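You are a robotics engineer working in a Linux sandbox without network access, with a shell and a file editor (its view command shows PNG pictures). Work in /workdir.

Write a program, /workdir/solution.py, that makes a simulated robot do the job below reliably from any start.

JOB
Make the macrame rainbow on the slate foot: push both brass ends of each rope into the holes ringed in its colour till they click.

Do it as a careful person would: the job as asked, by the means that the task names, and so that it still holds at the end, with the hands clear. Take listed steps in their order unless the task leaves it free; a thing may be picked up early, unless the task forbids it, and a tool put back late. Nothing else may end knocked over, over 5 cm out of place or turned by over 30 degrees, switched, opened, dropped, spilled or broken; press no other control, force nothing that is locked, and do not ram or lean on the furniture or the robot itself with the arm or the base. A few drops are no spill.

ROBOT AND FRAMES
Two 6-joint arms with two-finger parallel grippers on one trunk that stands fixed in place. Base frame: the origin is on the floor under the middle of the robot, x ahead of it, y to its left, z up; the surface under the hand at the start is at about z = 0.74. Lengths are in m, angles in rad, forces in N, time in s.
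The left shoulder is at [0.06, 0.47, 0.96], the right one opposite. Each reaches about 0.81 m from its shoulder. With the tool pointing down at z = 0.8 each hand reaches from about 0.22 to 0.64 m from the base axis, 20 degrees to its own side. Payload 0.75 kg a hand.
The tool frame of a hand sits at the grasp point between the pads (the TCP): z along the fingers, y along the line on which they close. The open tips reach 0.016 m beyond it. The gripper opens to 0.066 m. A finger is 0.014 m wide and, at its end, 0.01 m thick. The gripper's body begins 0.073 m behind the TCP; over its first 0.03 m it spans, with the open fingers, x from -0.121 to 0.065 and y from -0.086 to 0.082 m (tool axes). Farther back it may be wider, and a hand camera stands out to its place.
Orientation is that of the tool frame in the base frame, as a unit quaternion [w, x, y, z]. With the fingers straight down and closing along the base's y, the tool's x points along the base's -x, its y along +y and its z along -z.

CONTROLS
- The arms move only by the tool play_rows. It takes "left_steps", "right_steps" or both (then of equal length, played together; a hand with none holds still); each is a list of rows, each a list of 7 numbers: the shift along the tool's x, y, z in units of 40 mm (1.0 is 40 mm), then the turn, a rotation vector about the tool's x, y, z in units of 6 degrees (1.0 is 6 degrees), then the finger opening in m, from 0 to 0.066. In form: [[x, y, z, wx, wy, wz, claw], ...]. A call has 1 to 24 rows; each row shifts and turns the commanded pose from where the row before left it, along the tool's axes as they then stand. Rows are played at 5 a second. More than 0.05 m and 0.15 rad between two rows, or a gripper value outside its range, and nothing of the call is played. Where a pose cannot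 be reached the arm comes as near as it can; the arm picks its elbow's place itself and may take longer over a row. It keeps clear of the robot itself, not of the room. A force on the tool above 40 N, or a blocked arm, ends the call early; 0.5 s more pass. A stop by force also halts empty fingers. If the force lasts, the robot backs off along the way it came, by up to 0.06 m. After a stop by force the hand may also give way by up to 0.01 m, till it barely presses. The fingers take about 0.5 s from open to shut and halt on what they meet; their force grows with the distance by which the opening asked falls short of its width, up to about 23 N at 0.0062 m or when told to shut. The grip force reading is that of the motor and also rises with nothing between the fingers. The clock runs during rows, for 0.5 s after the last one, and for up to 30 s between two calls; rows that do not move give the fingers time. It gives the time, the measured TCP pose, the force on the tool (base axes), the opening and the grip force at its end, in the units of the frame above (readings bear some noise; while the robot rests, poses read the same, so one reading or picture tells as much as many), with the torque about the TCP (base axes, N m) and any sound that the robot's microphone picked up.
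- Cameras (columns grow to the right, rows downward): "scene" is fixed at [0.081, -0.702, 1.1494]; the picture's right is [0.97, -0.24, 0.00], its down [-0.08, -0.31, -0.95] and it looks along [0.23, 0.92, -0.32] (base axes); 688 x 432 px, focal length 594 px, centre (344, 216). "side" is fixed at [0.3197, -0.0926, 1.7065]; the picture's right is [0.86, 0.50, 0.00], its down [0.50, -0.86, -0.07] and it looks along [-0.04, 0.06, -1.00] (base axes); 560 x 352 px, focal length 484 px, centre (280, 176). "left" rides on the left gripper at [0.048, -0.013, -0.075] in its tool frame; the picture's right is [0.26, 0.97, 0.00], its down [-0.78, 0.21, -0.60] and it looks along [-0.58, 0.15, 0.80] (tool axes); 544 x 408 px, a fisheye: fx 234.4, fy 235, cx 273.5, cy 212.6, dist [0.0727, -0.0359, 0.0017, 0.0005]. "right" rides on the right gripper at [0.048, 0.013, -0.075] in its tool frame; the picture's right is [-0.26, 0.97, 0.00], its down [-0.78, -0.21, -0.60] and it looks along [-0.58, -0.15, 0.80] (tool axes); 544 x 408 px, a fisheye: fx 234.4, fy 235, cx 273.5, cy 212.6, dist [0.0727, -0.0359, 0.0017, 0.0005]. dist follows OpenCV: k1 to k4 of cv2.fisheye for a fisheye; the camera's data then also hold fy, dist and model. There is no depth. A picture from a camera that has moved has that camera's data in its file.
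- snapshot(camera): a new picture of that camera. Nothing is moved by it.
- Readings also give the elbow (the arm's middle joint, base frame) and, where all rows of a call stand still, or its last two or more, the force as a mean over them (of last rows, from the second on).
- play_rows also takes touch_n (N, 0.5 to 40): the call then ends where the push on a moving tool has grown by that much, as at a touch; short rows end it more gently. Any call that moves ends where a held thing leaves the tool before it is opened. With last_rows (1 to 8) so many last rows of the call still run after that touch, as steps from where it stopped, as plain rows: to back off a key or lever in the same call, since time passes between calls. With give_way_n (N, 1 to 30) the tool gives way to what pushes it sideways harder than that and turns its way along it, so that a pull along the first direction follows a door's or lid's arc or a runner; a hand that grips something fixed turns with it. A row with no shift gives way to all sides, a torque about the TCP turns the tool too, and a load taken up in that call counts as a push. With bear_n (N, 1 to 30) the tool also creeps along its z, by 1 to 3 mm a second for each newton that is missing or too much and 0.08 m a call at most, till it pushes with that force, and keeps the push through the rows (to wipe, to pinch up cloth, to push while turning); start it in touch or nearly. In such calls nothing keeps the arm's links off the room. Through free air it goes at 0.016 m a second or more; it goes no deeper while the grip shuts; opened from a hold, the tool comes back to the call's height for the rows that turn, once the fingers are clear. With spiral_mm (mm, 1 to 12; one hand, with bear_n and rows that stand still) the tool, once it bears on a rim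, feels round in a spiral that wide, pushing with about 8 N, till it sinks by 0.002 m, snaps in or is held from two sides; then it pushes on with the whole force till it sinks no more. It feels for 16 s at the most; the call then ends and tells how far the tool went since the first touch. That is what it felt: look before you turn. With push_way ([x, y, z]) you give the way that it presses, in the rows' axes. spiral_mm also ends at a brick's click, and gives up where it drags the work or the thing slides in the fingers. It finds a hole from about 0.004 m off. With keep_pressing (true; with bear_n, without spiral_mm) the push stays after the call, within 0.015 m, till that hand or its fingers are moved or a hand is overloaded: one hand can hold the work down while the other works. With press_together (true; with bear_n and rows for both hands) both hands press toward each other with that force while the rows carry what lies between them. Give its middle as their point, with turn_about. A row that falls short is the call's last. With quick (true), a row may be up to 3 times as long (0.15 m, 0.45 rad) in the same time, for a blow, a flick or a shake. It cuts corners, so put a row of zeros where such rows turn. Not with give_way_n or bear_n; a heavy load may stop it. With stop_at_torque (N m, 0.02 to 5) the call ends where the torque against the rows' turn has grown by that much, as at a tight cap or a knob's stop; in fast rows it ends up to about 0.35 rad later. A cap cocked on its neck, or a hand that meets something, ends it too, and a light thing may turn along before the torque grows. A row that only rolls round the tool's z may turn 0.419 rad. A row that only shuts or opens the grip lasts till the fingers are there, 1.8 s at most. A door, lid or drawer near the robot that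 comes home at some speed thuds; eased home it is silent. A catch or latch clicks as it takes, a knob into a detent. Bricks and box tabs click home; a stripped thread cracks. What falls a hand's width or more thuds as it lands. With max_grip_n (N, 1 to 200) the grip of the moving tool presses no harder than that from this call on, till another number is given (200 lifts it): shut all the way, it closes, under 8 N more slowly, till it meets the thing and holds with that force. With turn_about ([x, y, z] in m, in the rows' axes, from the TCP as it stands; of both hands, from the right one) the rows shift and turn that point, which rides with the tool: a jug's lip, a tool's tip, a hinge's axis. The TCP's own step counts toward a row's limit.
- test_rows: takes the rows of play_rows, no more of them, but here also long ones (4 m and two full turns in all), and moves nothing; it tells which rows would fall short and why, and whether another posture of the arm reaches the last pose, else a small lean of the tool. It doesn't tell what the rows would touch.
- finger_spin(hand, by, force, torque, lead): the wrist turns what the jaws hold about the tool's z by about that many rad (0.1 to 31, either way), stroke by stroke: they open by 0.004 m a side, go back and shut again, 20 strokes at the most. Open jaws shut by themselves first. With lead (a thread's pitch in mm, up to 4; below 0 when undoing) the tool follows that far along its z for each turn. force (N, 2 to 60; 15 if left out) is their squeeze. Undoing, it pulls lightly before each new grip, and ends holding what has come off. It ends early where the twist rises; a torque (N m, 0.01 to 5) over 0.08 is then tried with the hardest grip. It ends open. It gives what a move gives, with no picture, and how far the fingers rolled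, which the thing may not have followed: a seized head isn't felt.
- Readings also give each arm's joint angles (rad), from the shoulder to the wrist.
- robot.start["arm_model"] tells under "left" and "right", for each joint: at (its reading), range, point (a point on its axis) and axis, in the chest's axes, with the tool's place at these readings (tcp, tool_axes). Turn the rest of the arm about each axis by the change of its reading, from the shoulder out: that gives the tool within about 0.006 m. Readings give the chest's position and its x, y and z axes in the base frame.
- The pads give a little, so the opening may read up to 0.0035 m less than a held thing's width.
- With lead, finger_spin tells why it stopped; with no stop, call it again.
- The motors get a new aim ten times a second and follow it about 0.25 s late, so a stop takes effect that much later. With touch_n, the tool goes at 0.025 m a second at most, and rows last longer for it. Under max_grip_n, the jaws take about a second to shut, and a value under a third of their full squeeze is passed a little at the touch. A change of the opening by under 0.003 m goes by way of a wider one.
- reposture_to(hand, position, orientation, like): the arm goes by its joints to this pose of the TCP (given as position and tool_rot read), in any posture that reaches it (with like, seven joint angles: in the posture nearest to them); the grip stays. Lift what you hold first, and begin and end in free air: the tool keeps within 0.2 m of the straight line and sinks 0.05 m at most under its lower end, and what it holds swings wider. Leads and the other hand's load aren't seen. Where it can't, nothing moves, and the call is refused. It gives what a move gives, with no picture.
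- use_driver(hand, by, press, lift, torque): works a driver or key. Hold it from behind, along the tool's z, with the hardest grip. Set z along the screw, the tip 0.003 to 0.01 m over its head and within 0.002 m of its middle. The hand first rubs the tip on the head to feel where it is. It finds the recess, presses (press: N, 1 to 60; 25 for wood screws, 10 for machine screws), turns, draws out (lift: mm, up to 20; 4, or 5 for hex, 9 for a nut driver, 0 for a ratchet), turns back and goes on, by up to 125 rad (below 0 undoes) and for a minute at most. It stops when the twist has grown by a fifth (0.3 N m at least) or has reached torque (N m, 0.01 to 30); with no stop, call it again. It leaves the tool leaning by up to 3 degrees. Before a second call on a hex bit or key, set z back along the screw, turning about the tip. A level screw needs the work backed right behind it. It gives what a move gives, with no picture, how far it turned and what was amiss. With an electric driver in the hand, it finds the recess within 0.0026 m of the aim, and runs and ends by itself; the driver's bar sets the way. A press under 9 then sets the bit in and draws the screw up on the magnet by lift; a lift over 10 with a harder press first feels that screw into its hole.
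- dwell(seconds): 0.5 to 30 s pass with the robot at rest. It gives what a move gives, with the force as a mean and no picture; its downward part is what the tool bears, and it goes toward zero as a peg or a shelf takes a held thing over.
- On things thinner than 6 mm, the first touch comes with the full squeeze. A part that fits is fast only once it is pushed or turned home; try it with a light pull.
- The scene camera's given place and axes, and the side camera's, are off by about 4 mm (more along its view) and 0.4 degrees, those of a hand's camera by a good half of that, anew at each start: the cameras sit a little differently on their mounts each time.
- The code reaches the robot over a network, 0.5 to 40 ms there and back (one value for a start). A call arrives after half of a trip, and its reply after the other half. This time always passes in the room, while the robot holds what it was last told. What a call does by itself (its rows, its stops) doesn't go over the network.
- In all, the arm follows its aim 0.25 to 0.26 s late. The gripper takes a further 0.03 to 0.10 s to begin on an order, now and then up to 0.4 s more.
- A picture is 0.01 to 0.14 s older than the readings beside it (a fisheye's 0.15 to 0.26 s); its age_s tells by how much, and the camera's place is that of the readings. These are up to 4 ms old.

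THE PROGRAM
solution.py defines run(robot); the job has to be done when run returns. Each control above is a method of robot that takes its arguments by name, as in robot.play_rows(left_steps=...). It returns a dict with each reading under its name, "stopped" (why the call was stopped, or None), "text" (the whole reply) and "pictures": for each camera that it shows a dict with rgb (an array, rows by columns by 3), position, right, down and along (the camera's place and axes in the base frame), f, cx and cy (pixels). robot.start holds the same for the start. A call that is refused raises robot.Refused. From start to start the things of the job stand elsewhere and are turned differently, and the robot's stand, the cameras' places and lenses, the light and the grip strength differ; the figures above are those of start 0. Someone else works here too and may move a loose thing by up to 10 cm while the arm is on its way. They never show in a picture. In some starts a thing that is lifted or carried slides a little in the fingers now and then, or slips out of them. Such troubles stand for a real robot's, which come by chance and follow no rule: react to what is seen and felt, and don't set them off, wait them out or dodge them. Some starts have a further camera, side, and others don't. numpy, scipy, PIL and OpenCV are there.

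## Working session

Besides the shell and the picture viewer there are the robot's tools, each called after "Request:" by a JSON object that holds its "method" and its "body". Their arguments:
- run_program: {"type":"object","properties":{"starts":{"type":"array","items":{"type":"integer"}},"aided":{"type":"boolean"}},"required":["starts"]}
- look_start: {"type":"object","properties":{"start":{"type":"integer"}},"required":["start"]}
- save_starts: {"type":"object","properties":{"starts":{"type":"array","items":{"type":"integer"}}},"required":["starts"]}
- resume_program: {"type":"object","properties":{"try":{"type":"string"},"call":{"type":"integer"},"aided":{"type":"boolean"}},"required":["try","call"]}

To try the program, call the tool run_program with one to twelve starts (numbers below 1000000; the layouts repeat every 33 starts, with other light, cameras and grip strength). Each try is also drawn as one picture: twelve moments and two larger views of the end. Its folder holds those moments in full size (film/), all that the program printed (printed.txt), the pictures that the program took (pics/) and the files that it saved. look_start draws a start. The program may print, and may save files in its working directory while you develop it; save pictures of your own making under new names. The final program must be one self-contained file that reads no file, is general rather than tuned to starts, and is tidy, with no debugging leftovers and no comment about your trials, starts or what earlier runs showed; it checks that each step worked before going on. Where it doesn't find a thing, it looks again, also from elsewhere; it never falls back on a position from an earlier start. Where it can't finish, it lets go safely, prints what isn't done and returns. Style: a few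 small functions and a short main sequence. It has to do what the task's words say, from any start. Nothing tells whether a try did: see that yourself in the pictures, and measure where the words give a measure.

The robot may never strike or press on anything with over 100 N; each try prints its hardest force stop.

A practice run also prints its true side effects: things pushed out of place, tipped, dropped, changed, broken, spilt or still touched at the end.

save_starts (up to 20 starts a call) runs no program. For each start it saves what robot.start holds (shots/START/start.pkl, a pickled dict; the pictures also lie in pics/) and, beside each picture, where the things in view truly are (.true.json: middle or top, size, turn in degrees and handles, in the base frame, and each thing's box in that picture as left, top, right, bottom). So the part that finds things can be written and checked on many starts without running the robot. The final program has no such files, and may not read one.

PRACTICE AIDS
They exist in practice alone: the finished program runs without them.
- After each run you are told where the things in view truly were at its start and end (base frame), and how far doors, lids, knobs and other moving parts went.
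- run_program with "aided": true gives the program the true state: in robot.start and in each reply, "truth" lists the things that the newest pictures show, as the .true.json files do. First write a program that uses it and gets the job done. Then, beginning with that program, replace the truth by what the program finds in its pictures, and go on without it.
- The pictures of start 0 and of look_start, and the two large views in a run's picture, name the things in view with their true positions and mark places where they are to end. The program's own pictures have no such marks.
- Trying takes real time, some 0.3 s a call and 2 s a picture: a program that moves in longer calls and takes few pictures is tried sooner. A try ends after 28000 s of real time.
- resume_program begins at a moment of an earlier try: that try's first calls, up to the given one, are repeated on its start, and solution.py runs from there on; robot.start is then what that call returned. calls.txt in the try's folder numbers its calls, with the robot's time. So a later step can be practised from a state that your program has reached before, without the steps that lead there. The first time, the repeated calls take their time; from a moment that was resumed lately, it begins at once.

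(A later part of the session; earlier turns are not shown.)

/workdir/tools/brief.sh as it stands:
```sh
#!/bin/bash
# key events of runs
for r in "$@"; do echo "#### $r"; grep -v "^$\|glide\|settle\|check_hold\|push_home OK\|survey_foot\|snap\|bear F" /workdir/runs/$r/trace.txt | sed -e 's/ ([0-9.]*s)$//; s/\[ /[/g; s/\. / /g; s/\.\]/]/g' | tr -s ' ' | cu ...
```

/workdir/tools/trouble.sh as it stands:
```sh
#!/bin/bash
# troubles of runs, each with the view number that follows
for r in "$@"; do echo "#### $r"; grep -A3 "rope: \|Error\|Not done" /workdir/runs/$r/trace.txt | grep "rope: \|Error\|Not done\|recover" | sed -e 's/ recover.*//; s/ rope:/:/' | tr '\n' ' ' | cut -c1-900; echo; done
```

Request:
{"method": "run_program", "body": {"starts": [257,235,248,241,234,256,259,233,253,260,261,262], "aided": true}}

```text
start 257: the program ran to its end; ended at 872 s after 715 calls; force stops 0; side effects: none; picture: runs/054_start257/film.png
truly, at the start (base frame, m): blue rope middle [0.348, -0.103, 0.747]; blue rope brass end middle [0.344, -0.04, 0.748], turned -16.0 degrees; blue rope brass end middle [0.383, -0.05, 0.748], turned 166.0 degrees; yellow rope middle [0.291, -0.245, 0.747]; yellow rope brass end middle [0.277, -0.163, 0.753], turned 85.0 degrees; yellow rope brass end middle [0.315, -0.163, 0.748], turned -180.0 degrees; red rope middle [0.258, -0.072, 0.747]; red rope brass end middle [0.188, 0.01, 0.748], turned 34.0 degrees; red rope brass end middle [0.223, 0.03, 0.748], turned -151.0 degrees; rainbow picture card middle [0.407, 0.17, 0.803], turned -111.0 degrees; slate rainbow foot middle [0.493, -0.093, 0.756], turned -91.0 degrees; white cord middle [0.616, -0.238, 0.741]; maroon cord middle [0.616, 0.048, 0.741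]
truly, at the end (base frame, m): blue rope middle [0.479, -0.097, 0.838]; blue rope brass end middle [0.483, -0.132, 0.779], turned 1.0 degrees; blue rope brass end middle [0.475, -0.062, 0.778], turned 1.0 degrees; yellow rope middle [0.48, -0.097, 0.858]; yellow rope brass end middle [0.486, -0.16, 0.778], turned 13.0 degrees; yellow rope brass end middle [0.472, -0.034, 0.778], turned 10.0 degrees; red rope middle [0.485, -0.095, 0.877]; red rope brass end middle [0.489, -0.188, 0.778], turned 10.0 degrees; red rope brass end middle [0.469, -0.006, 0.779], turned -4.0 degrees; slate rainbow foot middle [0.479, -0.097, 0.756], turned -84.0 degrees; white cord middle [0.616, -0.238, 0.741]; rainbow picture card middle [0.407, 0.17, 0.803], turned -111.0 degrees
SEATED {'red': {1, -1}, 'yellow': {1, -1}, 'blue': {1, -1}}

start 235: the program ran to its end; ended at 734 s after 606 calls; force stops 0; side effects: none; picture: runs/054_start235/film.png
truly, at the start (base frame, m): blue rope middle [0.315, -0.069, 0.768]; blue rope brass end middle [0.375, -0.047, 0.749], turned 154.0 degrees; blue rope brass end middle [0.37, -0.103, 0.749], turned 171.0 degrees; yellow rope middle [0.319, -0.085, 0.747]; yellow rope brass end middle [0.296, -0.003, 0.748], turned 1.0 degrees; yellow rope brass end middle [0.338, 0.0, 0.748], turned 86.0 degrees; red rope middle [0.215, -0.076, 0.747]; red rope brass end middle [0.2, 0.029, 0.748], turned -1.0 degrees; red rope brass end middle [0.24, 0.027, 0.748], turned 176.0 degrees; slate rainbow foot middle [0.488, -0.061, 0.756], turned -88.0 degrees; rainbow picture card middle [0.513, 0.193, 0.803], turned -81.0 degrees
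truly, at the end (base frame, m): blue rope middle [0.485, -0.062, 0.839]; blue rope brass end middle [0.486, -0.097, 0.779], turned -1.0 degrees; blue rope brass end middle [0.486, -0.026, 0.778], turned -2.0 degrees; yellow rope middle [0.488, -0.062, 0.858]; yellow rope brass end middle [0.487, -0.126, 0.778], turned 8.0 degrees; yellow rope brass end middle [0.486, 0.002, 0.778], turned 4.0 degrees; red rope middle [0.5, -0.063, 0.876]; red rope brass end middle [0.487, -0.153, 0.778], turned 5.0 degrees; red rope brass end middle [0.485, 0.03, 0.779], turned -41.0 degrees; slate rainbow foot middle [0.486, -0.062, 0.756], turned -89.0 degrees
SEATED {'red': {1, -1}, 'yellow': {1, -1}, 'blue': {1, -1}}

start 248: the program ran to its end; ended at 864 s after 702 calls; force stops 0; side effects: none; picture: runs/054_start248/film.png
truly, at the start (base frame, m): blue rope middle [0.316, 0.078, 0.747]; blue rope brass end middle [0.315, 0.012, 0.749], turned -35.0 degrees; blue rope brass end middle [0.264, 0.036, 0.748], turned -34.0 degrees; yellow rope middle [0.313, -0.015, 0.747]; yellow rope brass end middle [0.313, 0.068, 0.748], turned -10.0 degrees; yellow rope brass end middle [0.355, 0.06, 0.748], turned -93.0 degrees; red rope middle [0.262, -0.108, 0.747]; red rope brass end middle [0.188, -0.033, 0.748], turned 36.0 degrees; red rope brass end middle [0.221, -0.01, 0.748], turned -148.0 degrees; slate rainbow foot middle [0.475, -0.072, 0.756], turned -92.0 degrees; rainbow picture card middle [0.475, 0.193, 0.803], turned -60.0 degrees; white cord middle [0.616, -0.188, 0.741]; maroon cord middle [0.616, 0.098, 0.741]
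truly, at the end (base frame, m): blue rope middle [0.474, -0.072, 0.838]; blue rope brass end middle [0.472, -0.108, 0.778], turned -7.0 degrees; blue rope brass end middle [0.476, -0.037, 0.779], turned -6.0 degrees; yellow rope middle [0.476, -0.078, 0.857]; yellow rope brass end middle [0.471, -0.136, 0.778], turned 0.0 degrees; yellow rope brass end middle [0.478, -0.009, 0.778], turned -3.0 degrees; red rope middle [0.487, -0.074, 0.876]; red rope brass end middle [0.47, -0.164, 0.778], turned 28.0 degrees; red rope brass end middle [0.479, 0.019, 0.778], turned -3.0 degrees; slate rainbow foot middle [0.474, -0.072, 0.756], turned -93.0 degrees; white cord middle [0.616, -0.188, 0.741]; rainbow picture card middle [0.475, 0.193, 0.803], turned -60.0 degrees
SEATED {'red': {1, -1}, 'yellow': {1, -1}, 'blue': {1, -1}}

start 241: the program ran to its end; ended at 557 s after 460 calls; force stops 0; side effects: none; picture: runs/054_start241/film.png
truly, at the start (base frame, m): blue rope middle [0.343, 0.016, 0.747]; blue rope brass end middle [0.346, 0.081, 0.748], turned -31.0 degrees; blue rope brass end middle [0.382, 0.063, 0.748], turned 155.0 degrees; yellow rope middle [0.289, -0.056, 0.753]; yellow rope brass end middle [0.265, 0.021, 0.748], turned -3.0 degrees; yellow rope brass end middle [0.305, 0.021, 0.748], turned -175.0 degrees; red rope middle [0.221, -0.101, 0.747]; red rope brass end middle [0.19, 0.0, 0.748], turned 9.0 degrees; red rope brass end middle [0.229, 0.004, 0.748], turned -174.0 degrees; slate rainbow foot middle [0.461, -0.052, 0.756], turned -90.0 degrees; rainbow picture card middle [0.518, 0.2, 0.803], turned -87.0 degrees; white cord middle [0.616, -0.188, 0.741]
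truly, at the end (base frame, m): blue rope middle [0.454, -0.048, 0.837]; blue rope brass end middle [0.459, -0.088, 0.779], turned 2.0 degrees; blue rope brass end middle [0.46, -0.017, 0.778], turned 25.0 degrees; yellow rope middle [0.475, -0.056, 0.835]; yellow rope brass end middle [0.461, 0.011, 0.778], turned 31.0 degrees; yellow rope brass end middle [0.459, -0.116, 0.778], turned 132.0 degrees; red rope middle [0.472, -0.053, 0.876]; red rope brass end middle [0.459, -0.144, 0.778], turned 30.0 degrees; red rope brass end middle [0.461, 0.039, 0.778], turned -3.0 degrees; slate rainbow foot middle [0.46, -0.053, 0.756], turned -91.0 degrees; white cord middle [0.616, -0.188, 0.741]; rainbow picture card middle [0.518, 0.2, 0.803], turned -87.0 degrees
SEATED {'red': {1, -1}, 'yellow': {1, -1}, 'blue': {1, -1}}

start 234: the program ran to its end; ended at 628 s after 528 calls; force stops 0; side effects: none; picture: runs/054_start234/film.png
truly, at the start (base frame, m): blue rope middle [0.361, -0.104, 0.747]; blue rope brass end middle [0.373, -0.042, 0.748], turned -31.0 degrees; blue rope brass end middle [0.408, -0.061, 0.748], turned 152.0 degrees; yellow rope middle [0.273, -0.009, 0.747]; yellow rope brass end middle [0.283, 0.078, 0.748], turned -106.0 degrees; yellow rope brass end middle [0.321, 0.06, 0.748], turned -135.0 degrees; red rope middle [0.249, -0.322, 0.753]; red rope brass end middle [0.338, -0.266, 0.749], turned -9.0 degrees; red rope brass end middle [0.335, -0.325, 0.749], turned 26.0 degrees; rainbow picture card middle [0.431, 0.202, 0.803], turned -104.0 degrees; slate rainbow foot middle [0.504, -0.08, 0.756], turned -95.0 degrees; maroon cord middle [0.616, 0.048, 0.741]; white cord middle [0.616, -0.238, 0.741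]
truly, at the end (base frame, m): blue rope middle [0.503, -0.082, 0.838]; blue rope brass end middle [0.499, -0.116, 0.778], turned -4.0 degrees; blue rope brass end middle [0.506, -0.046, 0.778], turned -6.0 degrees; yellow rope middle [0.505, -0.082, 0.857]; yellow rope brass end middle [0.496, -0.144, 0.778], turned -4.0 degrees; yellow rope brass end middle [0.509, -0.018, 0.778], turned -7.0 degrees; red rope middle [0.52, -0.091, 0.873]; red rope brass end middle [0.511, 0.01, 0.778], turned 152.0 degrees; red rope brass end middle [0.494, -0.172, 0.778], turned -177.0 degrees; slate rainbow foot middle [0.502, -0.081, 0.756], turned -95.0 degrees; rainbow picture card middle [0.431, 0.202, 0.803], turned -104.0 degrees; white cord middle [0.616, -0.238, 0.741]
SEATED {'red': {1, -1}, 'yellow': {1, -1}, 'blue': {1, -1}}

start 256: the program ran to its end; ended at 611 s after 509 calls; force stops 0; side effects: none; picture: runs/054_start256/film.png
truly, at the start (base frame, m): blue rope middle [0.341, -0.116, 0.756]; blue rope brass end middle [0.355, -0.052, 0.756], turned -178.0 degrees; blue rope brass end middle [0.4, -0.084, 0.748], turned -168.0 degrees; yellow rope middle [0.339, -0.045, 0.747]; yellow rope brass end middle [0.296, 0.03, 0.748], turned 75.0 degrees; yellow rope brass end middle [0.335, 0.04, 0.748], turned -163.0 degrees; red rope middle [0.265, -0.103, 0.747]; red rope brass end middle [0.201, -0.02, 0.748], turned 32.0 degrees; red rope brass end middle [0.236, 0.0, 0.748], turned -151.0 degrees; slate rainbow foot middle [0.504, -0.159, 0.756], turned -68.0 degrees; white cord middle [0.616, -0.288, 0.741]; rainbow picture card middle [0.478, 0.145, 0.803], turned -103.0 degrees; maroon cord middle [0.616, -0.002,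 0.741]
truly, at the end (base frame, m): blue rope middle [0.499, -0.163, 0.838]; blue rope brass end middle [0.51, -0.195, 0.779], turned 23.0 degrees; blue rope brass end middle [0.484, -0.129, 0.779], turned 26.0 degrees; yellow rope middle [0.498, -0.161, 0.858]; yellow rope brass end middle [0.521, -0.221, 0.778], turned 23.0 degrees; yellow rope brass end middle [0.474, -0.103, 0.779], turned 22.0 degrees; red rope middle [0.51, -0.159, 0.876]; red rope brass end middle [0.531, -0.247, 0.778], turned 54.0 degrees; red rope brass end middle [0.464, -0.077, 0.778], turned 21.0 degrees; slate rainbow foot middle [0.497, -0.162, 0.756], turned -68.0 degrees; white cord middle [0.616, -0.288, 0.741]
SEATED {'red': {1, -1}, 'yellow': {1, -1}, 'blue': {1, -1}}

start 259: the program ran to its end; ended at 942 s after 759 calls; force stops 0; side effects: none; picture: runs/054_start259/film.png
truly, at the start (base frame, m): blue rope middle [0.336, 0.083, 0.762]; blue rope brass end middle [0.324, 0.019, 0.748], turned -174.0 degrees; blue rope brass end middle [0.381, 0.035, 0.749], turned -78.0 degrees; yellow rope middle [0.315, -0.011, 0.747]; yellow rope brass end middle [0.298, 0.075, 0.748], turned -6.0 degrees; yellow rope brass end middle [0.349, 0.069, 0.748], turned -132.0 degrees; red rope middle [0.285, 0.044, 0.755]; red rope brass end middle [0.257, -0.06, 0.748], turned -16.0 degrees; red rope brass end middle [0.2, -0.029, 0.749], turned -55.0 degrees; slate rainbow foot middle [0.501, -0.116, 0.756], turned -105.0 degrees; rainbow picture card middle [0.517, 0.147, 0.803], turned -84.0 degrees
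truly, at the end (base frame, m): blue rope middle [0.501, -0.119, 0.838]; blue rope brass end middle [0.49, -0.15, 0.778], turned -12.0 degrees; blue rope brass end middle [0.51, -0.082, 0.778], turned -3.0 degrees; yellow rope middle [0.503, -0.118, 0.857]; yellow rope brass end middle [0.483, -0.178, 0.778], turned -28.0 degrees; yellow rope brass end middle [0.518, -0.055, 0.779], turned -20.0 degrees; red rope middle [0.496, -0.116, 0.875]; red rope brass end middle [0.475, -0.204, 0.778], turned -19.0 degrees; red rope brass end middle [0.526, -0.028, 0.778], turned -13.0 degrees; slate rainbow foot middle [0.5, -0.116, 0.756], turned -106.0 degrees
SEATED {'red': {1, -1}, 'yellow': {1, -1}, 'blue': {1, -1}}

start 233: the program ran to its end; ended at 521 s after 450 calls; force stops 0; side effects: none; picture: runs/054_start233/film.png
truly, at the start (base frame, m): blue rope middle [0.397, -0.155, 0.747]; blue rope brass end middle [0.382, -0.094, 0.748], turned -115.0 degrees; blue rope brass end middle [0.421, -0.096, 0.748], turned 177.0 degrees; yellow rope middle [0.346, -0.049, 0.747]; yellow rope brass end middle [0.338, 0.036, 0.748], turned -24.0 degrees; yellow rope brass end middle [0.377, 0.03, 0.748], turned 175.0 degrees; red rope middle [0.267, -0.077, 0.747]; red rope brass end middle [0.262, 0.028, 0.748], turned -3.0 degrees; red rope brass end middle [0.301, 0.025, 0.748], turned 174.0 degrees; rainbow picture card middle [0.425, 0.189, 0.803], turned -95.0 degrees; slate rainbow foot middle [0.512, -0.08, 0.756], turned -96.0 degrees; maroon cord middle [0.616, 0.048, 0.741]; white cord middle [0.616, -0.238, 0.741]
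truly, at the end (base frame, m): blue rope middle [0.512, -0.08, 0.838]; blue rope brass end middle [0.506, -0.115, 0.778], turned -7.0 degrees; blue rope brass end middle [0.515, -0.044, 0.778], turned -3.0 degrees; yellow rope middle [0.511, -0.08, 0.858]; yellow rope brass end middle [0.503, -0.143, 0.779], turned -7.0 degrees; yellow rope brass end middle [0.518, -0.017, 0.778], turned -7.0 degrees; red rope middle [0.522, -0.082, 0.876]; red rope brass end middle [0.5, -0.171, 0.778], turned 42.0 degrees; red rope brass end middle [0.521, 0.011, 0.778], turned 12.0 degrees; slate rainbow foot middle [0.51, -0.08, 0.756], turned -97.0 degrees; white cord middle [0.616, -0.238, 0.741]; rainbow picture card middle [0.425, 0.189, 0.803], turned -95.0 degrees; maroon cord middle [0.616, 0.048, 0.741]
SEATED {'red': {1, -1}, 'yellow': {1, -1}, 'blue': {1, -1}}

start 253: the program ran to its end; ended at 549 s after 473 calls; force stops 0; side effects: none; picture: runs/054_start253/film.png
truly, at the start (base frame, m): blue rope middle [0.354, -0.084, 0.747]; blue rope brass end middle [0.337, -0.023, 0.748], turned -4.0 degrees; blue rope brass end middle [0.377, -0.025, 0.748], turned 178.0 degrees; yellow rope middle [0.276, -0.045, 0.747]; yellow rope brass end middle [0.246, 0.037, 0.748], turned -3.0 degrees; yellow rope brass end middle [0.286, 0.037, 0.748], turned -178.0 degrees; red rope middle [0.214, -0.156, 0.747]; red rope brass end middle [0.194, -0.052, 0.748], turned 2.0 degrees; red rope brass end middle [0.234, -0.052, 0.748], turned 180.0 degrees; slate rainbow foot middle [0.462, -0.122, 0.756], turned -94.0 degrees; rainbow picture card middle [0.455, 0.177, 0.803], turned -110.0 degrees; white cord middle [0.616, -0.238, 0.741];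 maroon cord middle [0.616, 0.048, 0.741]
truly, at the end (base frame, m): blue rope middle [0.467, -0.09, 0.838]; blue rope brass end middle [0.458, -0.125, 0.778], turned -11.0 degrees; blue rope brass end middle [0.473, -0.055, 0.778], turned -5.0 degrees; yellow rope middle [0.467, -0.085, 0.858]; yellow rope brass end middle [0.453, -0.152, 0.778], turned -19.0 degrees; yellow rope brass end middle [0.478, -0.028, 0.779], turned -10.0 degrees; red rope middle [0.464, -0.091, 0.877]; red rope brass end middle [0.447, -0.18, 0.779], turned -36.0 degrees; red rope brass end middle [0.484, 0.0, 0.778], turned -14.0 degrees; slate rainbow foot middle [0.465, -0.09, 0.756], turned -102.0 degrees; white cord middle [0.616, -0.238, 0.741]; maroon cord middle [0.616, 0.048, 0.741]; rainbow picture card middle [0.455, 0.177, 0.803], turned -110.0 degrees
SEATED {'red': {1, -1}, 'yellow': {1, -1}, 'blue': {1, -1}}

start 260: the program ran to its end; ended at 517 s after 450 calls; force stops 0; side effects: none; picture: runs/054_start260/film.png
truly, at the start (base frame, m): blue rope middle [0.369, -0.199, 0.747]; blue rope brass end middle [0.336, -0.145, 0.748], turned 11.0 degrees; blue rope brass end middle [0.375, -0.136, 0.748], turned -166.0 degrees; yellow rope middle [0.346, -0.008, 0.747]; yellow rope brass end middle [0.341, 0.076, 0.748], turned -19.0 degrees; yellow rope brass end middle [0.38, 0.07, 0.748], turned 173.0 degrees; red rope middle [0.267, -0.098, 0.747]; red rope brass end middle [0.229, 0.001, 0.748], turned 12.0 degrees; red rope brass end middle [0.268, 0.008, 0.748], turned -170.0 degrees; rainbow picture card middle [0.492, 0.151, 0.803], turned -109.0 degrees; slate rainbow foot middle [0.482, -0.137, 0.756], turned -93.0 degrees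; maroon cord middle [0.616, 0.048, 0.741]; white cord middle [0.616, -0.238, 0.741]
truly, at the end (base frame, m): blue rope middle [0.481, -0.139, 0.838]; blue rope brass end middle [0.475, -0.174, 0.778], turned -7.0 degrees; blue rope brass end middle [0.481, -0.103, 0.778], turned -36.0 degrees; yellow rope middle [0.48, -0.138, 0.858]; yellow rope brass end middle [0.473, -0.202, 0.779], turned -1.0 degrees; yellow rope brass end middle [0.483, -0.075, 0.778], turned -6.0 degrees; red rope middle [0.489, -0.139, 0.876]; red rope brass end middle [0.471, -0.23, 0.778], turned 26.0 degrees; red rope brass end middle [0.485, -0.047, 0.779], turned -5.0 degrees; slate rainbow foot middle [0.478, -0.138, 0.756], turned -94.0 degrees; white cord middle [0.616, -0.238, 0.741]
SEATED {'red': {1, -1}, 'yellow': {1, -1}, 'blue': {1, -1}}

start 261: the program ran to its end; ended at 503 s after 430 calls; force stops 0; side effects: none; picture: runs/054_start261/film.png
truly, at the start (base frame, m): blue rope middle [0.347, -0.029, 0.747]; blue rope brass end middle [0.318, 0.028, 0.748], turned 8.0 degrees; blue rope brass end middle [0.357, 0.034, 0.748], turned -170.0 degrees; yellow rope middle [0.289, -0.111, 0.747]; yellow rope brass end middle [0.265, -0.029, 0.748], turned -57.0 degrees; yellow rope brass end middle [0.305, -0.029, 0.748], turned -177.0 degrees; red rope middle [0.211, -0.079, 0.747]; red rope brass end middle [0.193, 0.024, 0.748], turned 6.0 degrees; red rope brass end middle [0.232, 0.027, 0.748], turned -177.0 degrees; slate rainbow foot middle [0.485, -0.105, 0.756], turned -89.0 degrees; rainbow picture card middle [0.486, 0.152, 0.803], turned -99.0 degrees; white cord middle [0.616, -0.238, 0.741]
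truly, at the end (base frame, m): blue rope middle [0.483, -0.106, 0.838]; blue rope brass end middle [0.482, -0.142, 0.778], turned -3.0 degrees; blue rope brass end middle [0.482, -0.07, 0.778], turned -19.0 degrees; yellow rope middle [0.483, -0.104, 0.858]; yellow rope brass end middle [0.482, -0.17, 0.778], turned 2.0 degrees; yellow rope brass end middle [0.482, -0.042, 0.779], turned 5.0 degrees; red rope middle [0.489, -0.11, 0.877]; red rope brass end middle [0.482, -0.198, 0.779], turned 10.0 degrees; red rope brass end middle [0.482, -0.015, 0.778], turned 0.0 degrees; slate rainbow foot middle [0.482, -0.106, 0.756], turned -90.0 degrees; white cord middle [0.616, -0.238, 0.741]; rainbow picture card middle [0.486, 0.152, 0.803], turned -99.0 degrees
SEATED {'red': {1, -1}, 'yellow': {1, -1}, 'blue': {1, -1}}

start 262: the program ran to its end; ended at 585 s after 485 calls; force stops 0; side effects: none; picture: runs/054_start262/film.png
truly, at the start (base frame, m): blue rope middle [0.325, -0.156, 0.747]; blue rope brass end middle [0.309, -0.094, 0.748], turned -178.0 degrees; blue rope brass end middle [0.356, -0.099, 0.748], turned 171.0 degrees; yellow rope middle [0.308, -0.095, 0.751]; yellow rope brass end middle [0.284, -0.013, 0.748], turned 4.0 degrees; yellow rope brass end middle [0.333, -0.011, 0.748], turned -23.0 degrees; red rope middle [0.239, -0.206, 0.747]; red rope brass end middle [0.189, -0.113, 0.748], turned 19.0 degrees; red rope brass end middle [0.227, -0.101, 0.748], turned -163.0 degrees; rainbow picture card middle [0.402, 0.151, 0.803], turned -80.0 degrees; white cord middle [0.616, -0.288, 0.741]; slate rainbow foot middle [0.467, -0.106, 0.756], turned -95.0 degrees; maroon cord middle [0.616, -0.002, 0.741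]
truly, at the end (base frame, m): blue rope middle [0.461, -0.11, 0.838]; blue rope brass end middle [0.457, -0.146, 0.778], turned -7.0 degrees; blue rope brass end middle [0.464, -0.075, 0.778], turned 2.0 degrees; yellow rope middle [0.458, -0.113, 0.858]; yellow rope brass end middle [0.454, -0.174, 0.778], turned -2.0 degrees; yellow rope brass end middle [0.467, -0.047, 0.779], turned -6.0 degrees; red rope middle [0.473, -0.111, 0.876]; red rope brass end middle [0.451, -0.202, 0.778], turned 27.0 degrees; red rope brass end middle [0.47, -0.02, 0.779], turned -1.0 degrees; white cord middle [0.616, -0.288, 0.741]; slate rainbow foot middle [0.46, -0.111, 0.756], turned -96.0 degrees; rainbow picture card middle [0.402, 0.151, 0.803], turned -80.0 degrees
SEATED {'red': {1, -1}, 'yellow': {1, -1}, 'blue': {1, -1}}
```

```bash
cd /workdir; tools/trouble.sh $(cd runs; ls -d 054_*); tools/brief.sh 054_start241 | cut -c1-150; grep -n "FOOT MOVED" runs/054_*/trace.txt
```

```text
#### 054_start233

#### 054_start234
yellow: no loose end can be gripped [308 372s v56] 

#### 054_start235
yellow: the arm fell short: stopped in row 10 (right hand): the held thing left the tool; the commanded pose is now the measured one [235 280s v47] 

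#### 054_start241

#### 054_start248
yellow: something is in the fingers' way [230 277s v45] yellow: the fingers closed on nothing, or on the wrong thing [328 400s v61] blue: no loose end can be gripped [482 586s v90] blue: the arm fell short: stopped in row 12 (right hand): the held thing left the tool; the commanded pose is now the measured one [521 642s v96] 

#### 054_start253
red: the arm fell short: out of reach [194 226s v35] 

#### 054_start256

#### 054_start257
red: the fingers closed on nothing, or on the wrong thing [158 198s v30] red: the pin sticks in its hole [272 344s v49] red: the pin sticks in its hole [302 382s v52] red: the pin sticks in its hole [331 418s v55] red: the pin sticks in its hole [361 456s v58] red: the pin sticks in its hole [391 493s v61] 

#### 054_start259
red: something is in the fingers' way [57 63s v14] red: something is in the fingers' way [120 142s v30] yellow: something is in the fingers' way [363 441s v76] blue: the arm fell short: stopped in row 1 (right hand): the held thing left the tool; the commanded pose is now the measured one [615 766s v122] 

#### 054_start260

#### 054_start261

#### 054_start262

#### 054_start241
[34 28s v10] loose_ends red 0.95@[228 -4 748][-0.1 1 -0 ]
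[34 28s v10] plan_grasp cost 4.43 at [228 -4 748] (foot [-233 49 -24]) ax [-0.1 1 -0.02] z [-0.37 0.42 -0.83] op 0.020 y-0.0 wrist 1
[34 28s v10] plan_drag cost 0.64 at [262 -141 748] (foot [-199 -88 -24]) ax [-0.68 -0.73 0 ] z [-0.02 0.02 -1 ] op 0.038 y0.0 wrist 1 shift [160 -240 
[47 66s v10] drag_clear done
[68 83s v16] loose_ends red 0.86@[337 -220 748][-0.2 1 0 ] 0.82@[470 -250 748][0.5 0.9 -0 ]
[68 83s v16] plan_grasp cost 0.35 at [470 -250 748] (foot [ 11 -195 -24]) ax [0.51 0.86 -0.03] z [0.24 0.37 -0.9 ] op 0.021 y-3.5 wrist 1
[72 90s v17] refine_plug moved [-0.3 0.6 0.6] score 0.88 close 0.87
[77 96s v18] sidestep 0.3 score 0.90
[84 105s v19] pick_up held [4.5 -0 11.8] ang 60 fit 0.53 w 0.0145
[86 107s v20] bends_left False
[99 122s v21] carry_first heading 0 side 1
[118 148s v24] enter_hole probe -1.7 depth 3.8 tip [-0.6 92.1 -3.8]
[123 155s v24] press True depth 13.6
[140 174s v27] loose_ends red 0.83@[407 -26 760][-0.7 0 -0.7]
[140 174s v27] plan_grasp cost 0.46 at [407 -26 760] (foot [-53 29 -12]) ax [-0.73 0.03 -0.68] z [0.26 0.03 -0.97] op 0.029 y0.0 wrist 1
[143 178s v28] refine_plug moved [-0 -0.2 0.2] score 0.91 close 0.91
[146 182s v29] sidestep -0.2 score 0.95
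[151 188s v30] pick_up held [1.2 -0 11.5] ang 64 fit 0.52 w 0.0143
[159 196s v30] carry_second heading 0
[171 213s v32] enter_hole probe -1.7 depth 4.9 tip [ 0.7 -92 -4.9]
[175 218s v32] press True depth 13.5
[188 234s v34] inspect {'red': {1, -1}, 'yellow': set(), 'blue': set()}
[206 249s v40] loose_ends yellow 0.79@[281 6 748][-0.3 0.9 -0 ] 0.75@[298 11 748][-0.5 0.9 -0 ]
[206 249s v40] plan_grasp cost 0.74 at [281 6 748] (foot [-179 58 -24]) ax [-0.33 0.94 -0 ] z [-0.14 0.44 -0.88] op 0.021 y3.5 wrist 1
[212 258s v41] refine_plug moved [0.1 0.7 -0.3] score 0.84 close 0.86
[214 260s v42] sidestep 0.2 score 0.91
[219 266s v43] pick_up held [3.3 -0 11.8] ang 60 fit 0.58 w 0.0141
[221 269s v44] bends_left False
[235 285s v45] carry_first heading 0 side 1
[244 297s v47] enter_hole probe -1.7 depth 4.4 tip [-0.6 64.1 -4.4]
[249 303s v47] press True depth 13.5
[266 324s v50] loose_ends yellow 0.72@[447 45 799][-0.3 -0.1 -0.9]
[274 331s v52] loose_ends yellow 0.76@[446 44 800][-0.3 -0.1 -1 ]
[274 331s v52] plan_grasp cost 2.79 at [446 44 800] (foot [-15 99 28]) ax [-0.28 -0.09 -0.96] z [0.72 -0.06 -0.69] op 0.029 y-0.0 wrist 1
[279 339s v53] refine_plug moved [-2.4 -0.5 -1.6] score 0.81 close 0.83
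[284 346s v54] sidestep 0.5 score 0.75
[295 361s v55] pick_up held [4.9 0 11.2] ang 66 fit 0.44 w 0.0146
[301 367s v55] carry_second heading 0
[311 380s v57] enter_hole probe -1.7 depth 4.8 tip [-0.8 -63.7 -4.8]
[316 387s v57] press True depth 13.8
[329 402s v59] inspect {'red': {1, -1}, 'yellow': {1, -1}, 'blue': set()}
[347 416s v65] loose_ends blue 0.75@[343 74 751][0.4 0.9 -0.1] 0.75@[383 59 750][0.4 0.9 -0.1]
[347 416s v65] plan_grasp cost 0.00 at [343 74 751] (foot [-118 127 -21]) ax [0.36 0.93 -0.1 ] z [0.12 0.36 -0.92] op 0.029 y0.0 wrist 1
[354 427s v66] refine_plug moved [0.1 0.4 -1.2] score 0.84 close 0.86
[356 430s v67] sidestep 0.1 score 0.84
[365 441s v68] pick_up held [3.2 -0 12.1] ang 59 fit 0.59 w 0.0142
[367 443s v69] bends_left True
[381 459s v70] carry_first heading 0 side -1
[390 471s v72] enter_hole probe -1.7 depth 4.5 tip [-0 -36.3 -4.5]
[394 476s v72] press True depth 12.9
[413 498s v75] loose_ends blue 0.85@[422 -39 787][-0.3 0.1 -1 ]
[413 498s v75] plan_grasp cost 0.00 at [422 -39 787] (foot [-37 16 15]) ax [-0.26 0.1 -0.96] z [0.69 -0.2 -0.69] op 0.029 y-0.0 wrist 1
[416 502s v76] refine_plug moved [-0 0.1 0.1] score 0.92 close 0.90
[419 506s v77] sidestep 0.5 score 0.93
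[424 512s v78] pick_up held [3 -0 13.7] ang 58 fit 0.42 w 0.0141
[428 516s v78] carry_second heading 0
[441 534s v80] enter_hole probe -1.7 depth 4.1 tip [-0.9 36.1 -4.1]
[445 540s v80] press True depth 13.7
[458 554s v82] inspect {'red': {1, -1}, 'yellow': {1, -1}, 'blue': {1, -1}}
RSS 253
SEATED {'red': {1, -1}, 'yellow': {1, -1}, 'blue': {1, -1}}
runs/054_start253/trace.txt:80:[208 239s v39] FOOT MOVED [ 0.4581 -0.1202 -0.06  ] [ 0.4634 -0.0875 -0.1812]
```

View /workdir/runs/054_start241/film.png

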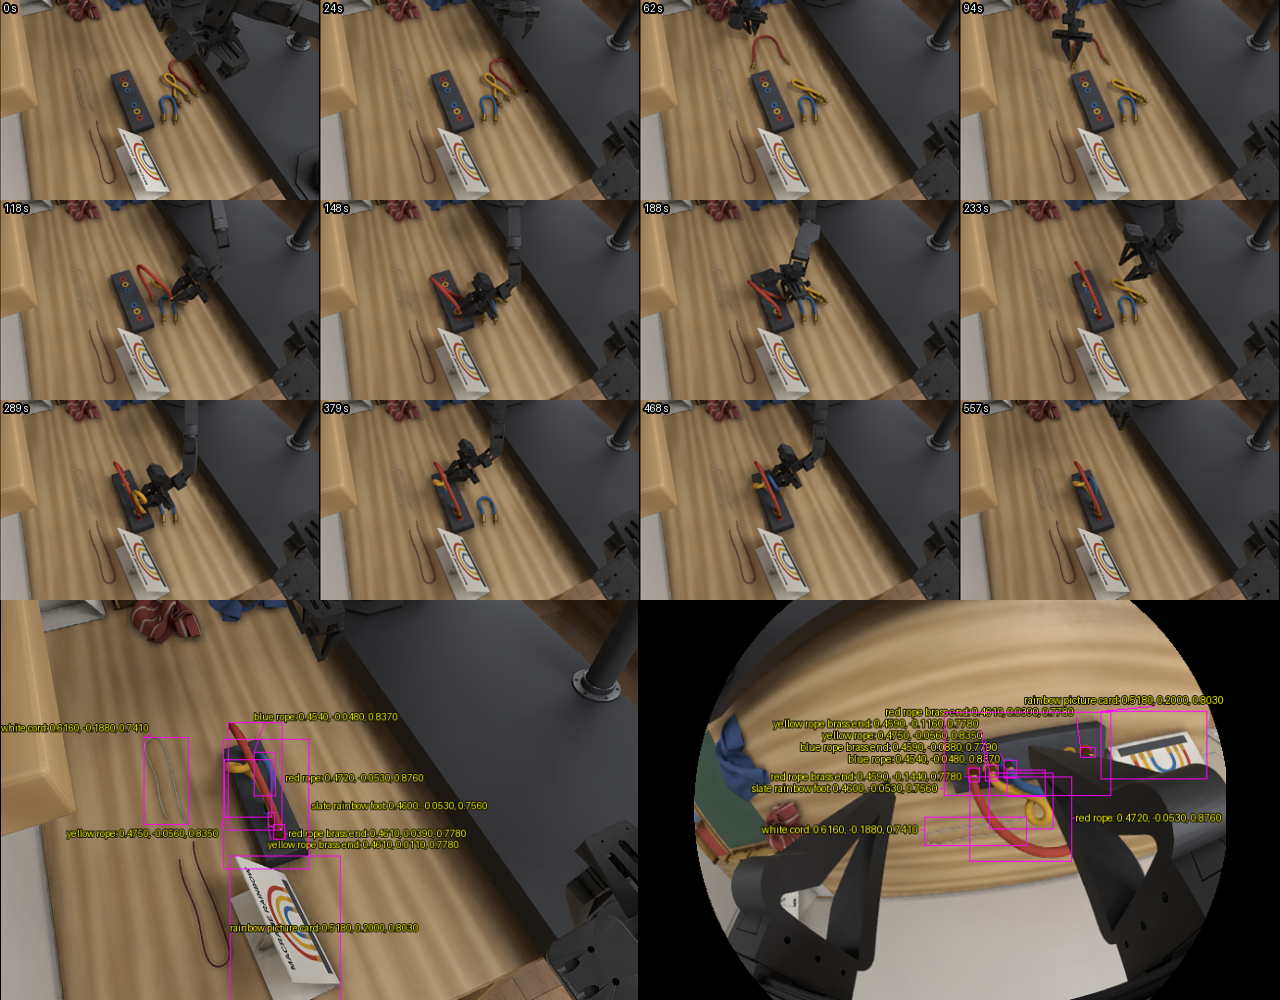

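```bash
cd /workdir; grep -v "glide\|settle" runs/054_start257/trace.txt | sed -e 's/ ([0-9.]*s)$//' | tr -s ' ' | cut -c1-160 | sed -n 20,150p
```

```text
 [117] bear F [0.7, -0.9, 7.3] z 0.8016
 [118] bear F [-0.4, -0.8, 10.8] z 0.8005
 [119] bear F [0.7, -1.3, 12.5] z 0.7996
 [120] bear F [1.5, -1.9, 12.7] z 0.7958
 [120 149.7 play_rows] {'heard': 'snap'}
[120 150s v25] press True depth 13.8
[127 160s v25] push_home OK
[138 170s v28] loose_ends red 0.86@[ 400. -100. 762.][-0.6 -0.1 -0.8]
[138 170s v28] plan_grasp cost 0.53 at [ 400. -100. 762.] (foot [-89. -9. -10.]) ax [-0.58 -0.08 -0.81] z [ 0.37 -0.47 -0.8 ] op 0.021 y3.5 wrist 1
[141 174s v29] refine_plug moved [0. 0.2 0. ] score 0.94 close 0.92
[143 176s v30] sidestep 0.0 score 0.93
red rope: the fingers closed on nothing, or on the wrong thing
[158 198s v30] recover opening 0.066
[173 212s v34] loose_ends red 0.87@[ 410. -118. 759.][-0.7 -0.2 -0.7]
[173 212s v34] plan_grasp cost 0.69 at [ 410. -118. 759.] (foot [-79. -27. -13.]) ax [-0.72 -0.22 -0.66] z [ 0.26 -0.14 -0.96] op 0.021 y3.5 wrist 1
[173 212s v34] rope_in_the_way yellow
[197 236s v40] loose_ends yellow 0.89@[ 497. -353. 748.][0.9 0.5 0. ] 0.82@[ 383. -275. 747.][ 0.1 1. -0. ]
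[197 236s v40] plan_drag cost 0.08 at [ 359. -397. 748.] (foot [-122. -307. -24.]) ax [ 0.36 -0.93 0. ] z [ 0.01 0. -1. ] op 0.029 y0.0 wrist 1 shift [-80. 0. 8
[209 268s v40] drag_clear done
[223 281s v44] loose_ends red 0.89@[ 410. -118. 759.][-0.7 -0.2 -0.6]
[223 281s v44] plan_grasp cost 0.60 at [ 410. -118. 759.] (foot [-78. -27. -13.]) ax [-0.74 -0.2 -0.64] z [ 0.25 -0.23 -0.94] op 0.021 y3.5 wrist 1
[229 289s v45] refine_plug moved [0. 0. 0.] score 0.95 close 0.92
[236 299s v46] sidestep -0.4 score 0.93
[241 304s v47] check_hold c [ 3.2 -0. 14.2] ang 57.9 yaw -0.1 fit 0.47 tip [-95.2 -34.9 -31.8] rings 11 F [ 2. 2. -0.] w 0.0141
[241 304s v47] pick_up held [ 3.2 -0. 14.2] ang 58 fit 0.47 w 0.0141
[248 312s v47] carry_second heading 28
[249 312s v48] check_hold c [ 2.9 0. 13.6] ang 59.1 yaw 0.1 fit 0.79 tip [-1.2 92.6 19. ] rings 60 F [-4. -3. 2.] w 0.0141
[252 315s v49] check_hold c [ 2.9 0. 13.6] ang 59.7 yaw 0.1 fit 0.73 tip [-1.2 90.3 3.1] rings 46 F [-3. -4. 2.] w 0.0141
[256 321s v49] enter_hole probe -1.7 depth 5.9 tip [-1.4 90.1 -5.9]
 [257] bear F [-0.6, -2.5, 8.2] z 0.7993
 [258] bear F [0.4, 0.1, 8.9] z 0.7991
 [259] bear F [1.8, -0.6, 11.2] z 0.7983
 [260] bear F [1.5, -1.0, 13.2] z 0.7975
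 [261] bear F [3.8, 2.4, 15.6] z 0.7968
 [262] bear F [2.1, -2.0, 19.1] z 0.7963
 [263] bear F [0.5, -1.4, 24.7] z 0.7956
[263 331s v49] press False depth 10.2
red rope: the pin sticks in its hole
[272 344s v49] recover opening 0.066
 [287] bear F [-4.2, -3.8, 7.7] z 0.7949
 [288] bear F [-2.3, -2.7, 7.5] z 0.7947
 [289] bear F [-0.9, -1.1, 11.5] z 0.7936
 [290] bear F [0.7, -0.6, 14.1] z 0.7932
 [291] bear F [1.3, 0.6, 17.2] z 0.7928
 [292] bear F [1.9, -2.1, 19.3] z 0.7926
 [293] bear F [2.7, 0.4, 24.2] z 0.7921
[293 368s v52] press False depth 13.7
red rope: the pin sticks in its hole
[302 382s v52] recover opening 0.066
 [316] bear F [-1.6, -2.5, 6.4] z 0.7948
 [317] bear F [-3.6, -4.5, 9.3] z 0.7945
 [318] bear F [-0.7, -1.5, 10.3] z 0.7940
 [319] bear F [3.9, 3.0, 11.6] z 0.7935
 [320] bear F [5.2, 1.9, 15.8] z 0.7931
 [321] bear F [4.5, 0.4, 20.6] z 0.7929
 [322] bear F [9.4, 2.8, 21.2] z 0.7925
[322 404s v55] press False depth 13.0
red rope: the pin sticks in its hole
[331 418s v55] recover opening 0.066
 [346] bear F [-4.2, -4.4, 8.5] z 0.7945
 [347] bear F [-1.6, -4.5, 7.1] z 0.7944
 [348] bear F [-1.8, -1.4, 11.8] z 0.7942
 [349] bear F [-0.4, -1.2, 14.8] z 0.7938
 [350] bear F [1.9, 2.2, 16.4] z 0.7933
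 [351] bear F [5.4, 3.2, 18.7] z 0.7929
 [352] bear F [4.5, 1.8, 23.8] z 0.7924
[352 442s v58] press False depth 13.0
red rope: the pin sticks in its hole
[361 456s v58] recover opening 0.066
 [376] bear F [-3.5, -4.8, 7.8] z 0.7946
 [377] bear F [-1.3, -2.6, 7.5] z 0.7943
 [378] bear F [1.4, -0.2, 10.4] z 0.7940
 [379] bear F [2.6, -0.4, 13.3] z 0.7935
 [380] bear F [6.3, 4.7, 14.1] z 0.7930
 [381] bear F [3.9, 1.8, 20.4] z 0.7927
 [382] bear F [5.2, 2.6, 24.0] z 0.7923
[382 480s v61] press False depth 13.1
red rope: the pin sticks in its hole
[391 493s v61] recover opening 0.066
 [406] bear F [-5.2, -4.4, 8.4] z 0.7972
 [407] bear F [-3.9, -5.0, 8.8] z 0.7970
 [408] bear F [0.0, -0.3, 12.1] z 0.7966
 [409] bear F [0.2, -0.6, 15.3] z 0.7962
 [410] bear F [4.8, 2.4, 14.4] z 0.7957
 [411] bear F [7.8, 3.8, 15.3] z 0.7924
 [411 516.1 play_rows] {'heard': 'snap'}
[411 516s v64] press True depth 13.2
[418 527s v64] press_again OK
[418 527s v64] inspect {'red': {1, -1}, 'yellow': set(), 'blue': set()}
[424 531s v66] inspect {'red': {1, -1}, 'yellow': set(), 'blue': set()}
[446 549s v72] loose_ends yellow 0.84@[ 305. -276. 747.][0.1 1. 0. ] 0.83@[ 410. -339. 749.][ 0.8 0.5 -0. ]
[446 549s v72] plan_grasp cost 0.14 at [ 410. -339. 749.] (foot [ -92. -235. -23.]) ax [ 0.84 0.54 -0.01] z [ 0.5 0.3 -0.81] op 0.029 y-0.0 wrist 1
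[451 558s v73] refine_plug moved [ 0.4 -0.1 -0.6] score 0.91 close 0.93
[457 566s v74] sidestep 1.0 score 0.92
[467 578s v75] check_hold c [ 3.6 -0. 12.7] ang 51.4 yaw -0.1 fit 0.52 tip [ -67.3 -223.3 -23. ] rings 0 F [-4. 0. 4.] w 0.0145
[467 578s v75] pick_up held [ 3.6 -0. 12.7] ang 51 fit 0.52 w 0.0145
[469 580s v76] check_hold c [ 3.2 0. 13.8] ang 53.0 yaw -0.2 fit 0.76 tip [ -68.7 -225.5 13.7] rings 27 F [ 4. 1. -6.] w 0.0144
[469 580s v76] bends_left False
 [471] REFUSED reposture_to it found no way there; nothing moved
[482 598s v77] check_hold c [ 2.8 0. 14.8] ang 60.4 yaw -0.1 fit 0.58 tip [-116.1 64.9 20. ] rings 53 F [0. 1. 2.] w 0.0144
[484 602s v77] carry_first heading 4 side 1
[485 602s v78] check_hold c [ 3. 0. 14.2] ang 50.5 yaw 0.0 fit 0.65 tip [ 2.4 64.3 6.1] rings 58 F [-4. -5. 2.] w 0.0144
[493 612s v79] check_hold c [ 2.6 0. 15. ] ang 53.5 yaw 0.0 fit 0.48 tip [-2. 64. 3.5] rings 75 F [2. 3. 1.] w 0.0144
[497 619s v79] enter_hole probe -1.7 depth 4.7 tip [ 0.1 63.9 -4.7]
 [498] bear F [0.9, -1.3, 5.7] z 0.8049
 [499] bear F [-3.7, -6.2, 10.2] z 0.8019
 [500] bear F [-3.1, -5.9, 10.8] z 0.8009
 [501] bear F [-2.9, -4.2, 14.1] z 0.7968
 [501 624.5 play_rows] {'heard': 'snap'}
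[501 624s v79] press True depth 14.0
[508 635s v79] push_home OK
[519 645s v82] loose_ends yellow 0.90@[412. -96. 770.][-0.6 -0. -0.8]
[519 645s v82] plan_grasp cost 1.05 at [412. -96. 770.] (foot [-65. 7. -2.]) ax [-0.57 -0.03 -0.82] z [ 0.45 -0.16 -0.88] op 0.021 y-3.5 wrist 1
[522 650s v83] refine_plug moved [-0.1 -0.1 0.1] score 0.95 close 0.92
[525 654s v84] sidestep 0.5 score 0.92
[531 661s v85] check_hold c [ 7.2 -0. 13.7] ang 56.3 yaw -0.1 fit 0.56 tip [-78. 12.9 -27.9] rings 7 F [3. 3. 0.] w 0.0142
[531 661s v85] pick_up held [ 7.2 -0. 13.7] ang 56 fit 0.56 w 0.0142
[537 667s v85] carry_second heading -4
[538 667s v86] check_hold c [ 7.2 0. 12.2] ang 55.5 yaw -0.1 fit 0.59 tip [ -3.2 -59.6 16.9] rings 76 F [ 5. 6. -4.] w 0.0142
[546 677s v87] check_hold c [ 7.4 -0. 12.4] ang 54.7 yaw -0.1 fit 0.56 tip [ -2.1 -64.3 2.6] rings 71 F [ 1. 3. -3.] w 0.0142
[550 684s v87] enter_hole probe -1.7 depth 6.4 tip [ -0.8 -63.8 -6.4]
 [551] bear F [-1.0, -0.9, 7.3] z 0.8025
 [552] bear F [-3.4, -2.3, 11.2] z 0.8014
 [553] bear F [-2.3, -2.3, 12.3] z 0.8003
 [554] bear F [4.5, 0.9, 10.0] z 0.7978
 [555] bear F [0.8, -1.5, 18.7] z 0.7954
 [555 690.2 play_rows] {'heard': 'snap'}
[555 690s v87] press True depth 14.3
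[562 700s v87] push_home OK
[568 705s v89] inspect {'red': {1, -1}, 'yellow': {1, -1}, 'blue': set()}
[586 718s v95] loose_ends blue 0.69@[344. -71. 749.][-0.5 0.9 -0. ] 0.68@[388. -50. 749.][-0.4 0.9 0. ]
```

```bash
cd /workdir; cat tools/multi.py tools/common.py; sed -n 1,85p runs/054_start253/trace.txt | sed -e 's/ ([0-9.]*s)$//' | tr -s ' ' | cut -c1-170 | tail -32
```

```text
exec(open('/workdir/tools/common.py').read())
# multi.py cols width RUN:i,j RUN:k ...
ims=[];labs=[]
for a in sys.argv[3:]:
    run,idx=a.split(':'); L=load(run)
    for i in idx.split(','):
        l=L[int(i)]; im=l['cam']['rgb'][...,::-1].copy()
        if 'held' in l:
            v=mkview(l); p=Plug(*l['held'])
            for x,y in v.project(plug_outline(p.seen_from(l['seat']))[0]): cv2.circle(im,(int(x+.5),int(y+.5)),1,(0,255,0),-1)
        ims.append(im[:340]); labs.append(run.split('start')[1]+':'+i)
mont(ims,'/workdir/view/a.png',int(sys.argv[1]),int(sys.argv[2]),labs)
import pickle,time,sys,glob,os
exec(''.join(open(f).read() for f in sorted(glob.glob('/workdir/src/p?.py'))))
sys.path.insert(0,'/workdir/tools'); from mont import mont
np.set_printoptions(precision=3,suppress=True,linewidth=200)
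def load(run):
    L=pickle.load(open(f'/workdir/runs/{run}/log.pkl','rb'))
    for l in L:
        if l['cam']['rgb'].ndim<3: l['cam']['rgb']=cv2.imdecode(l['cam']['rgb'],1)
    return L
def mkview(l):
    return View(l['cam'],l['pose']@np.linalg.inv(l['seat']),l['seat'],max(l['op'],0))
def truths(Ls,foot):
    """true plugs (centres in my frame) from log entries"""
    T={}; ft=None
    for l in Ls:
        for t in l['truth'] or []:
            if 'brass' in t['name']: T[(t['name'],tuple(np.round(t['centre'],2)))]=t
            if 'slate' in t['name']: ft=t
    Ft=pose(np.array(ft['centre'])+[0,0,0.016],turn(Z*np.radians((ft['yaw']+180)%180-90)))
    M=foot@np.linalg.inv(Ft)
    return [(t['name'].split()[0],to_world(M,np.array(t['centre'])),t['tilt']) for t in T.values()]
def draw(v,plugs,im=None):
    im=v.picture['rgb'][...,::-1].copy() if im is None else im
    for p in plugs:
        a,b=v.pixels(np.array([p.centre-0.013*p.axis,p.tip()])); c={'red':(0,0,255),'blue':(255,80,0),'yellow':(0,255,0)}.get(p.colour,(255,255,255))
        cv2.line(im,tuple((a*4).astype(int)),tuple((b*4).astype(int)),c,1,cv2.LINE_AA,2); cv2.circle(im,tuple((b*4).astype(int)),6,c,-1,cv2.LINE_AA,2)
    return im
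[155 184s v32] glide miss [-0. -0.9 0. ] [0.2 0.1 0.3] F [-2. -4. 4.]
[158 186s v33] check_hold c [ 5.8 -0. 11.8] ang 76.9 yaw -0.1 fit 0.39 tip [-100.5 21.7 -31.3] rings 1 F [ 0. -1. -0.] w 0.0144
[158 186s v33] pick_up held [ 5.8 -0. 11.8] ang 77 fit 0.39 w 0.0144
[167 195s v33] carry_second heading 0
[168 195s v34] check_hold c [ 5.6 0. 11.5] ang 80.0 yaw -0.0 fit 0.68 tip [ -0.9 -88.8 17.1] rings 35 F [1. 2. 4.] w 0.0144
[170 198s v34] settle miss [0.3 0.2 0.2] [-0. 0. 0.2] F [-1. -4. 5.]
[171 198s v35] check_hold c [ 5.6 0. 11.3] ang 78.6 yaw -0.0 fit 0.71 tip [ -1.1 -91.8 3.6] rings 0 F [-1. -4. 5.] w 0.0144
[172 200s v35] glide miss [ 1.2 1. -0.4] [-0.2 -0.3 0.2] F [-2. -2. 4.]
[173 202s v35] glide miss [ 0.9 -0.2 2.2] [ 0. -0.3 0.2] F [4. 3. 3.]
[174 204s v35] glide miss [ 1.5 -0.3 2.3] [ 0.4 -0.4 0.2] F [ 1. -3. 8.]
[175 205s v35] glide miss [ 1.1 -0.4 1.6] [ 0.1 -0.4 0.2] F [5. 2. 6.]
[175 205s v35] enter_hole probe -1.7 depth 4.4 tip [ -0.3 -92.2 -4.4]
 [176] bear F [4.6, 0.2, 4.7] z 0.8054
 [177] bear F [-0.2, -2.8, 13.2] z 0.8039
 [178] bear F [-1.3, -4.2, 15.6] z 0.8035
 [179] bear F [-1.6, -4.1, 15.7] z 0.8032
 [180] bear F [2.8, -2.9, 15.2] z 0.7986
 [180 211.8 play_rows] {'heard': 'snap'}
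[180 212s v35] press True depth 13.6
[182 214s v35] glide miss [-0.9 -0.1 -6.5] [-0.1 0.8 -0.5] F [ 4. 5. -14.]
[185 218s v35] glide miss [ 1.4 -0.8 1.3] [ 0.4 -0.1 0.3] F [ 3. 3. -6.]
 [186 219.1 play_rows] {'right hand out of reach, approached as far as the arm can': "row 2 (row 2: the arm would meet the robot's body; short by 0.018 m and 0.0 rad)"}
red rope: the arm fell short: out of reach
 [190 222.6 play_rows] {'right hand out of reach, approached as far as the arm can': "row 2 (row 2: the arm would meet the robot's body; short by 0.005 m and 0.0 rad)"}
 [193 225.3 play_rows] {'right hand out of reach, approached as far as the arm can': "row 2 (row 2: the arm would meet the robot's body; short by 0.006 m and 0.0 rad)"}
[194 226s v35] recover opening 0.027
[208 239s v39] FOOT MOVED [ 0.4581 -0.1202 -0.06 ] [ 0.4634 -0.0875 -0.1812]
[214 244s v41] loose_ends yellow 0.90@[243. 32. 747.][-0.1 1. -0. ] 0.86@[283. 33. 747.][-0.1 1. -0. ]
[214 244s v41] plan_grasp cost 0.80 at [283. 33. 747.] (foot [-199. 87. -25.]) ax [-0.11 0.99 -0.01] z [-0.08 0.46 -0.89] op 0.029 y-0.0 wrist 1
[218 251s v42] refine_plug moved [-0.4 -0.4 0.5] score 0.94 close 0.96
[220 255s v42] settle miss [-0.1 1.2 0.7] [ 0.4 0.2 -0. ] F [-3. -4. 4.]
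[221 255s v43] sidestep 0.9 score 0.97
```

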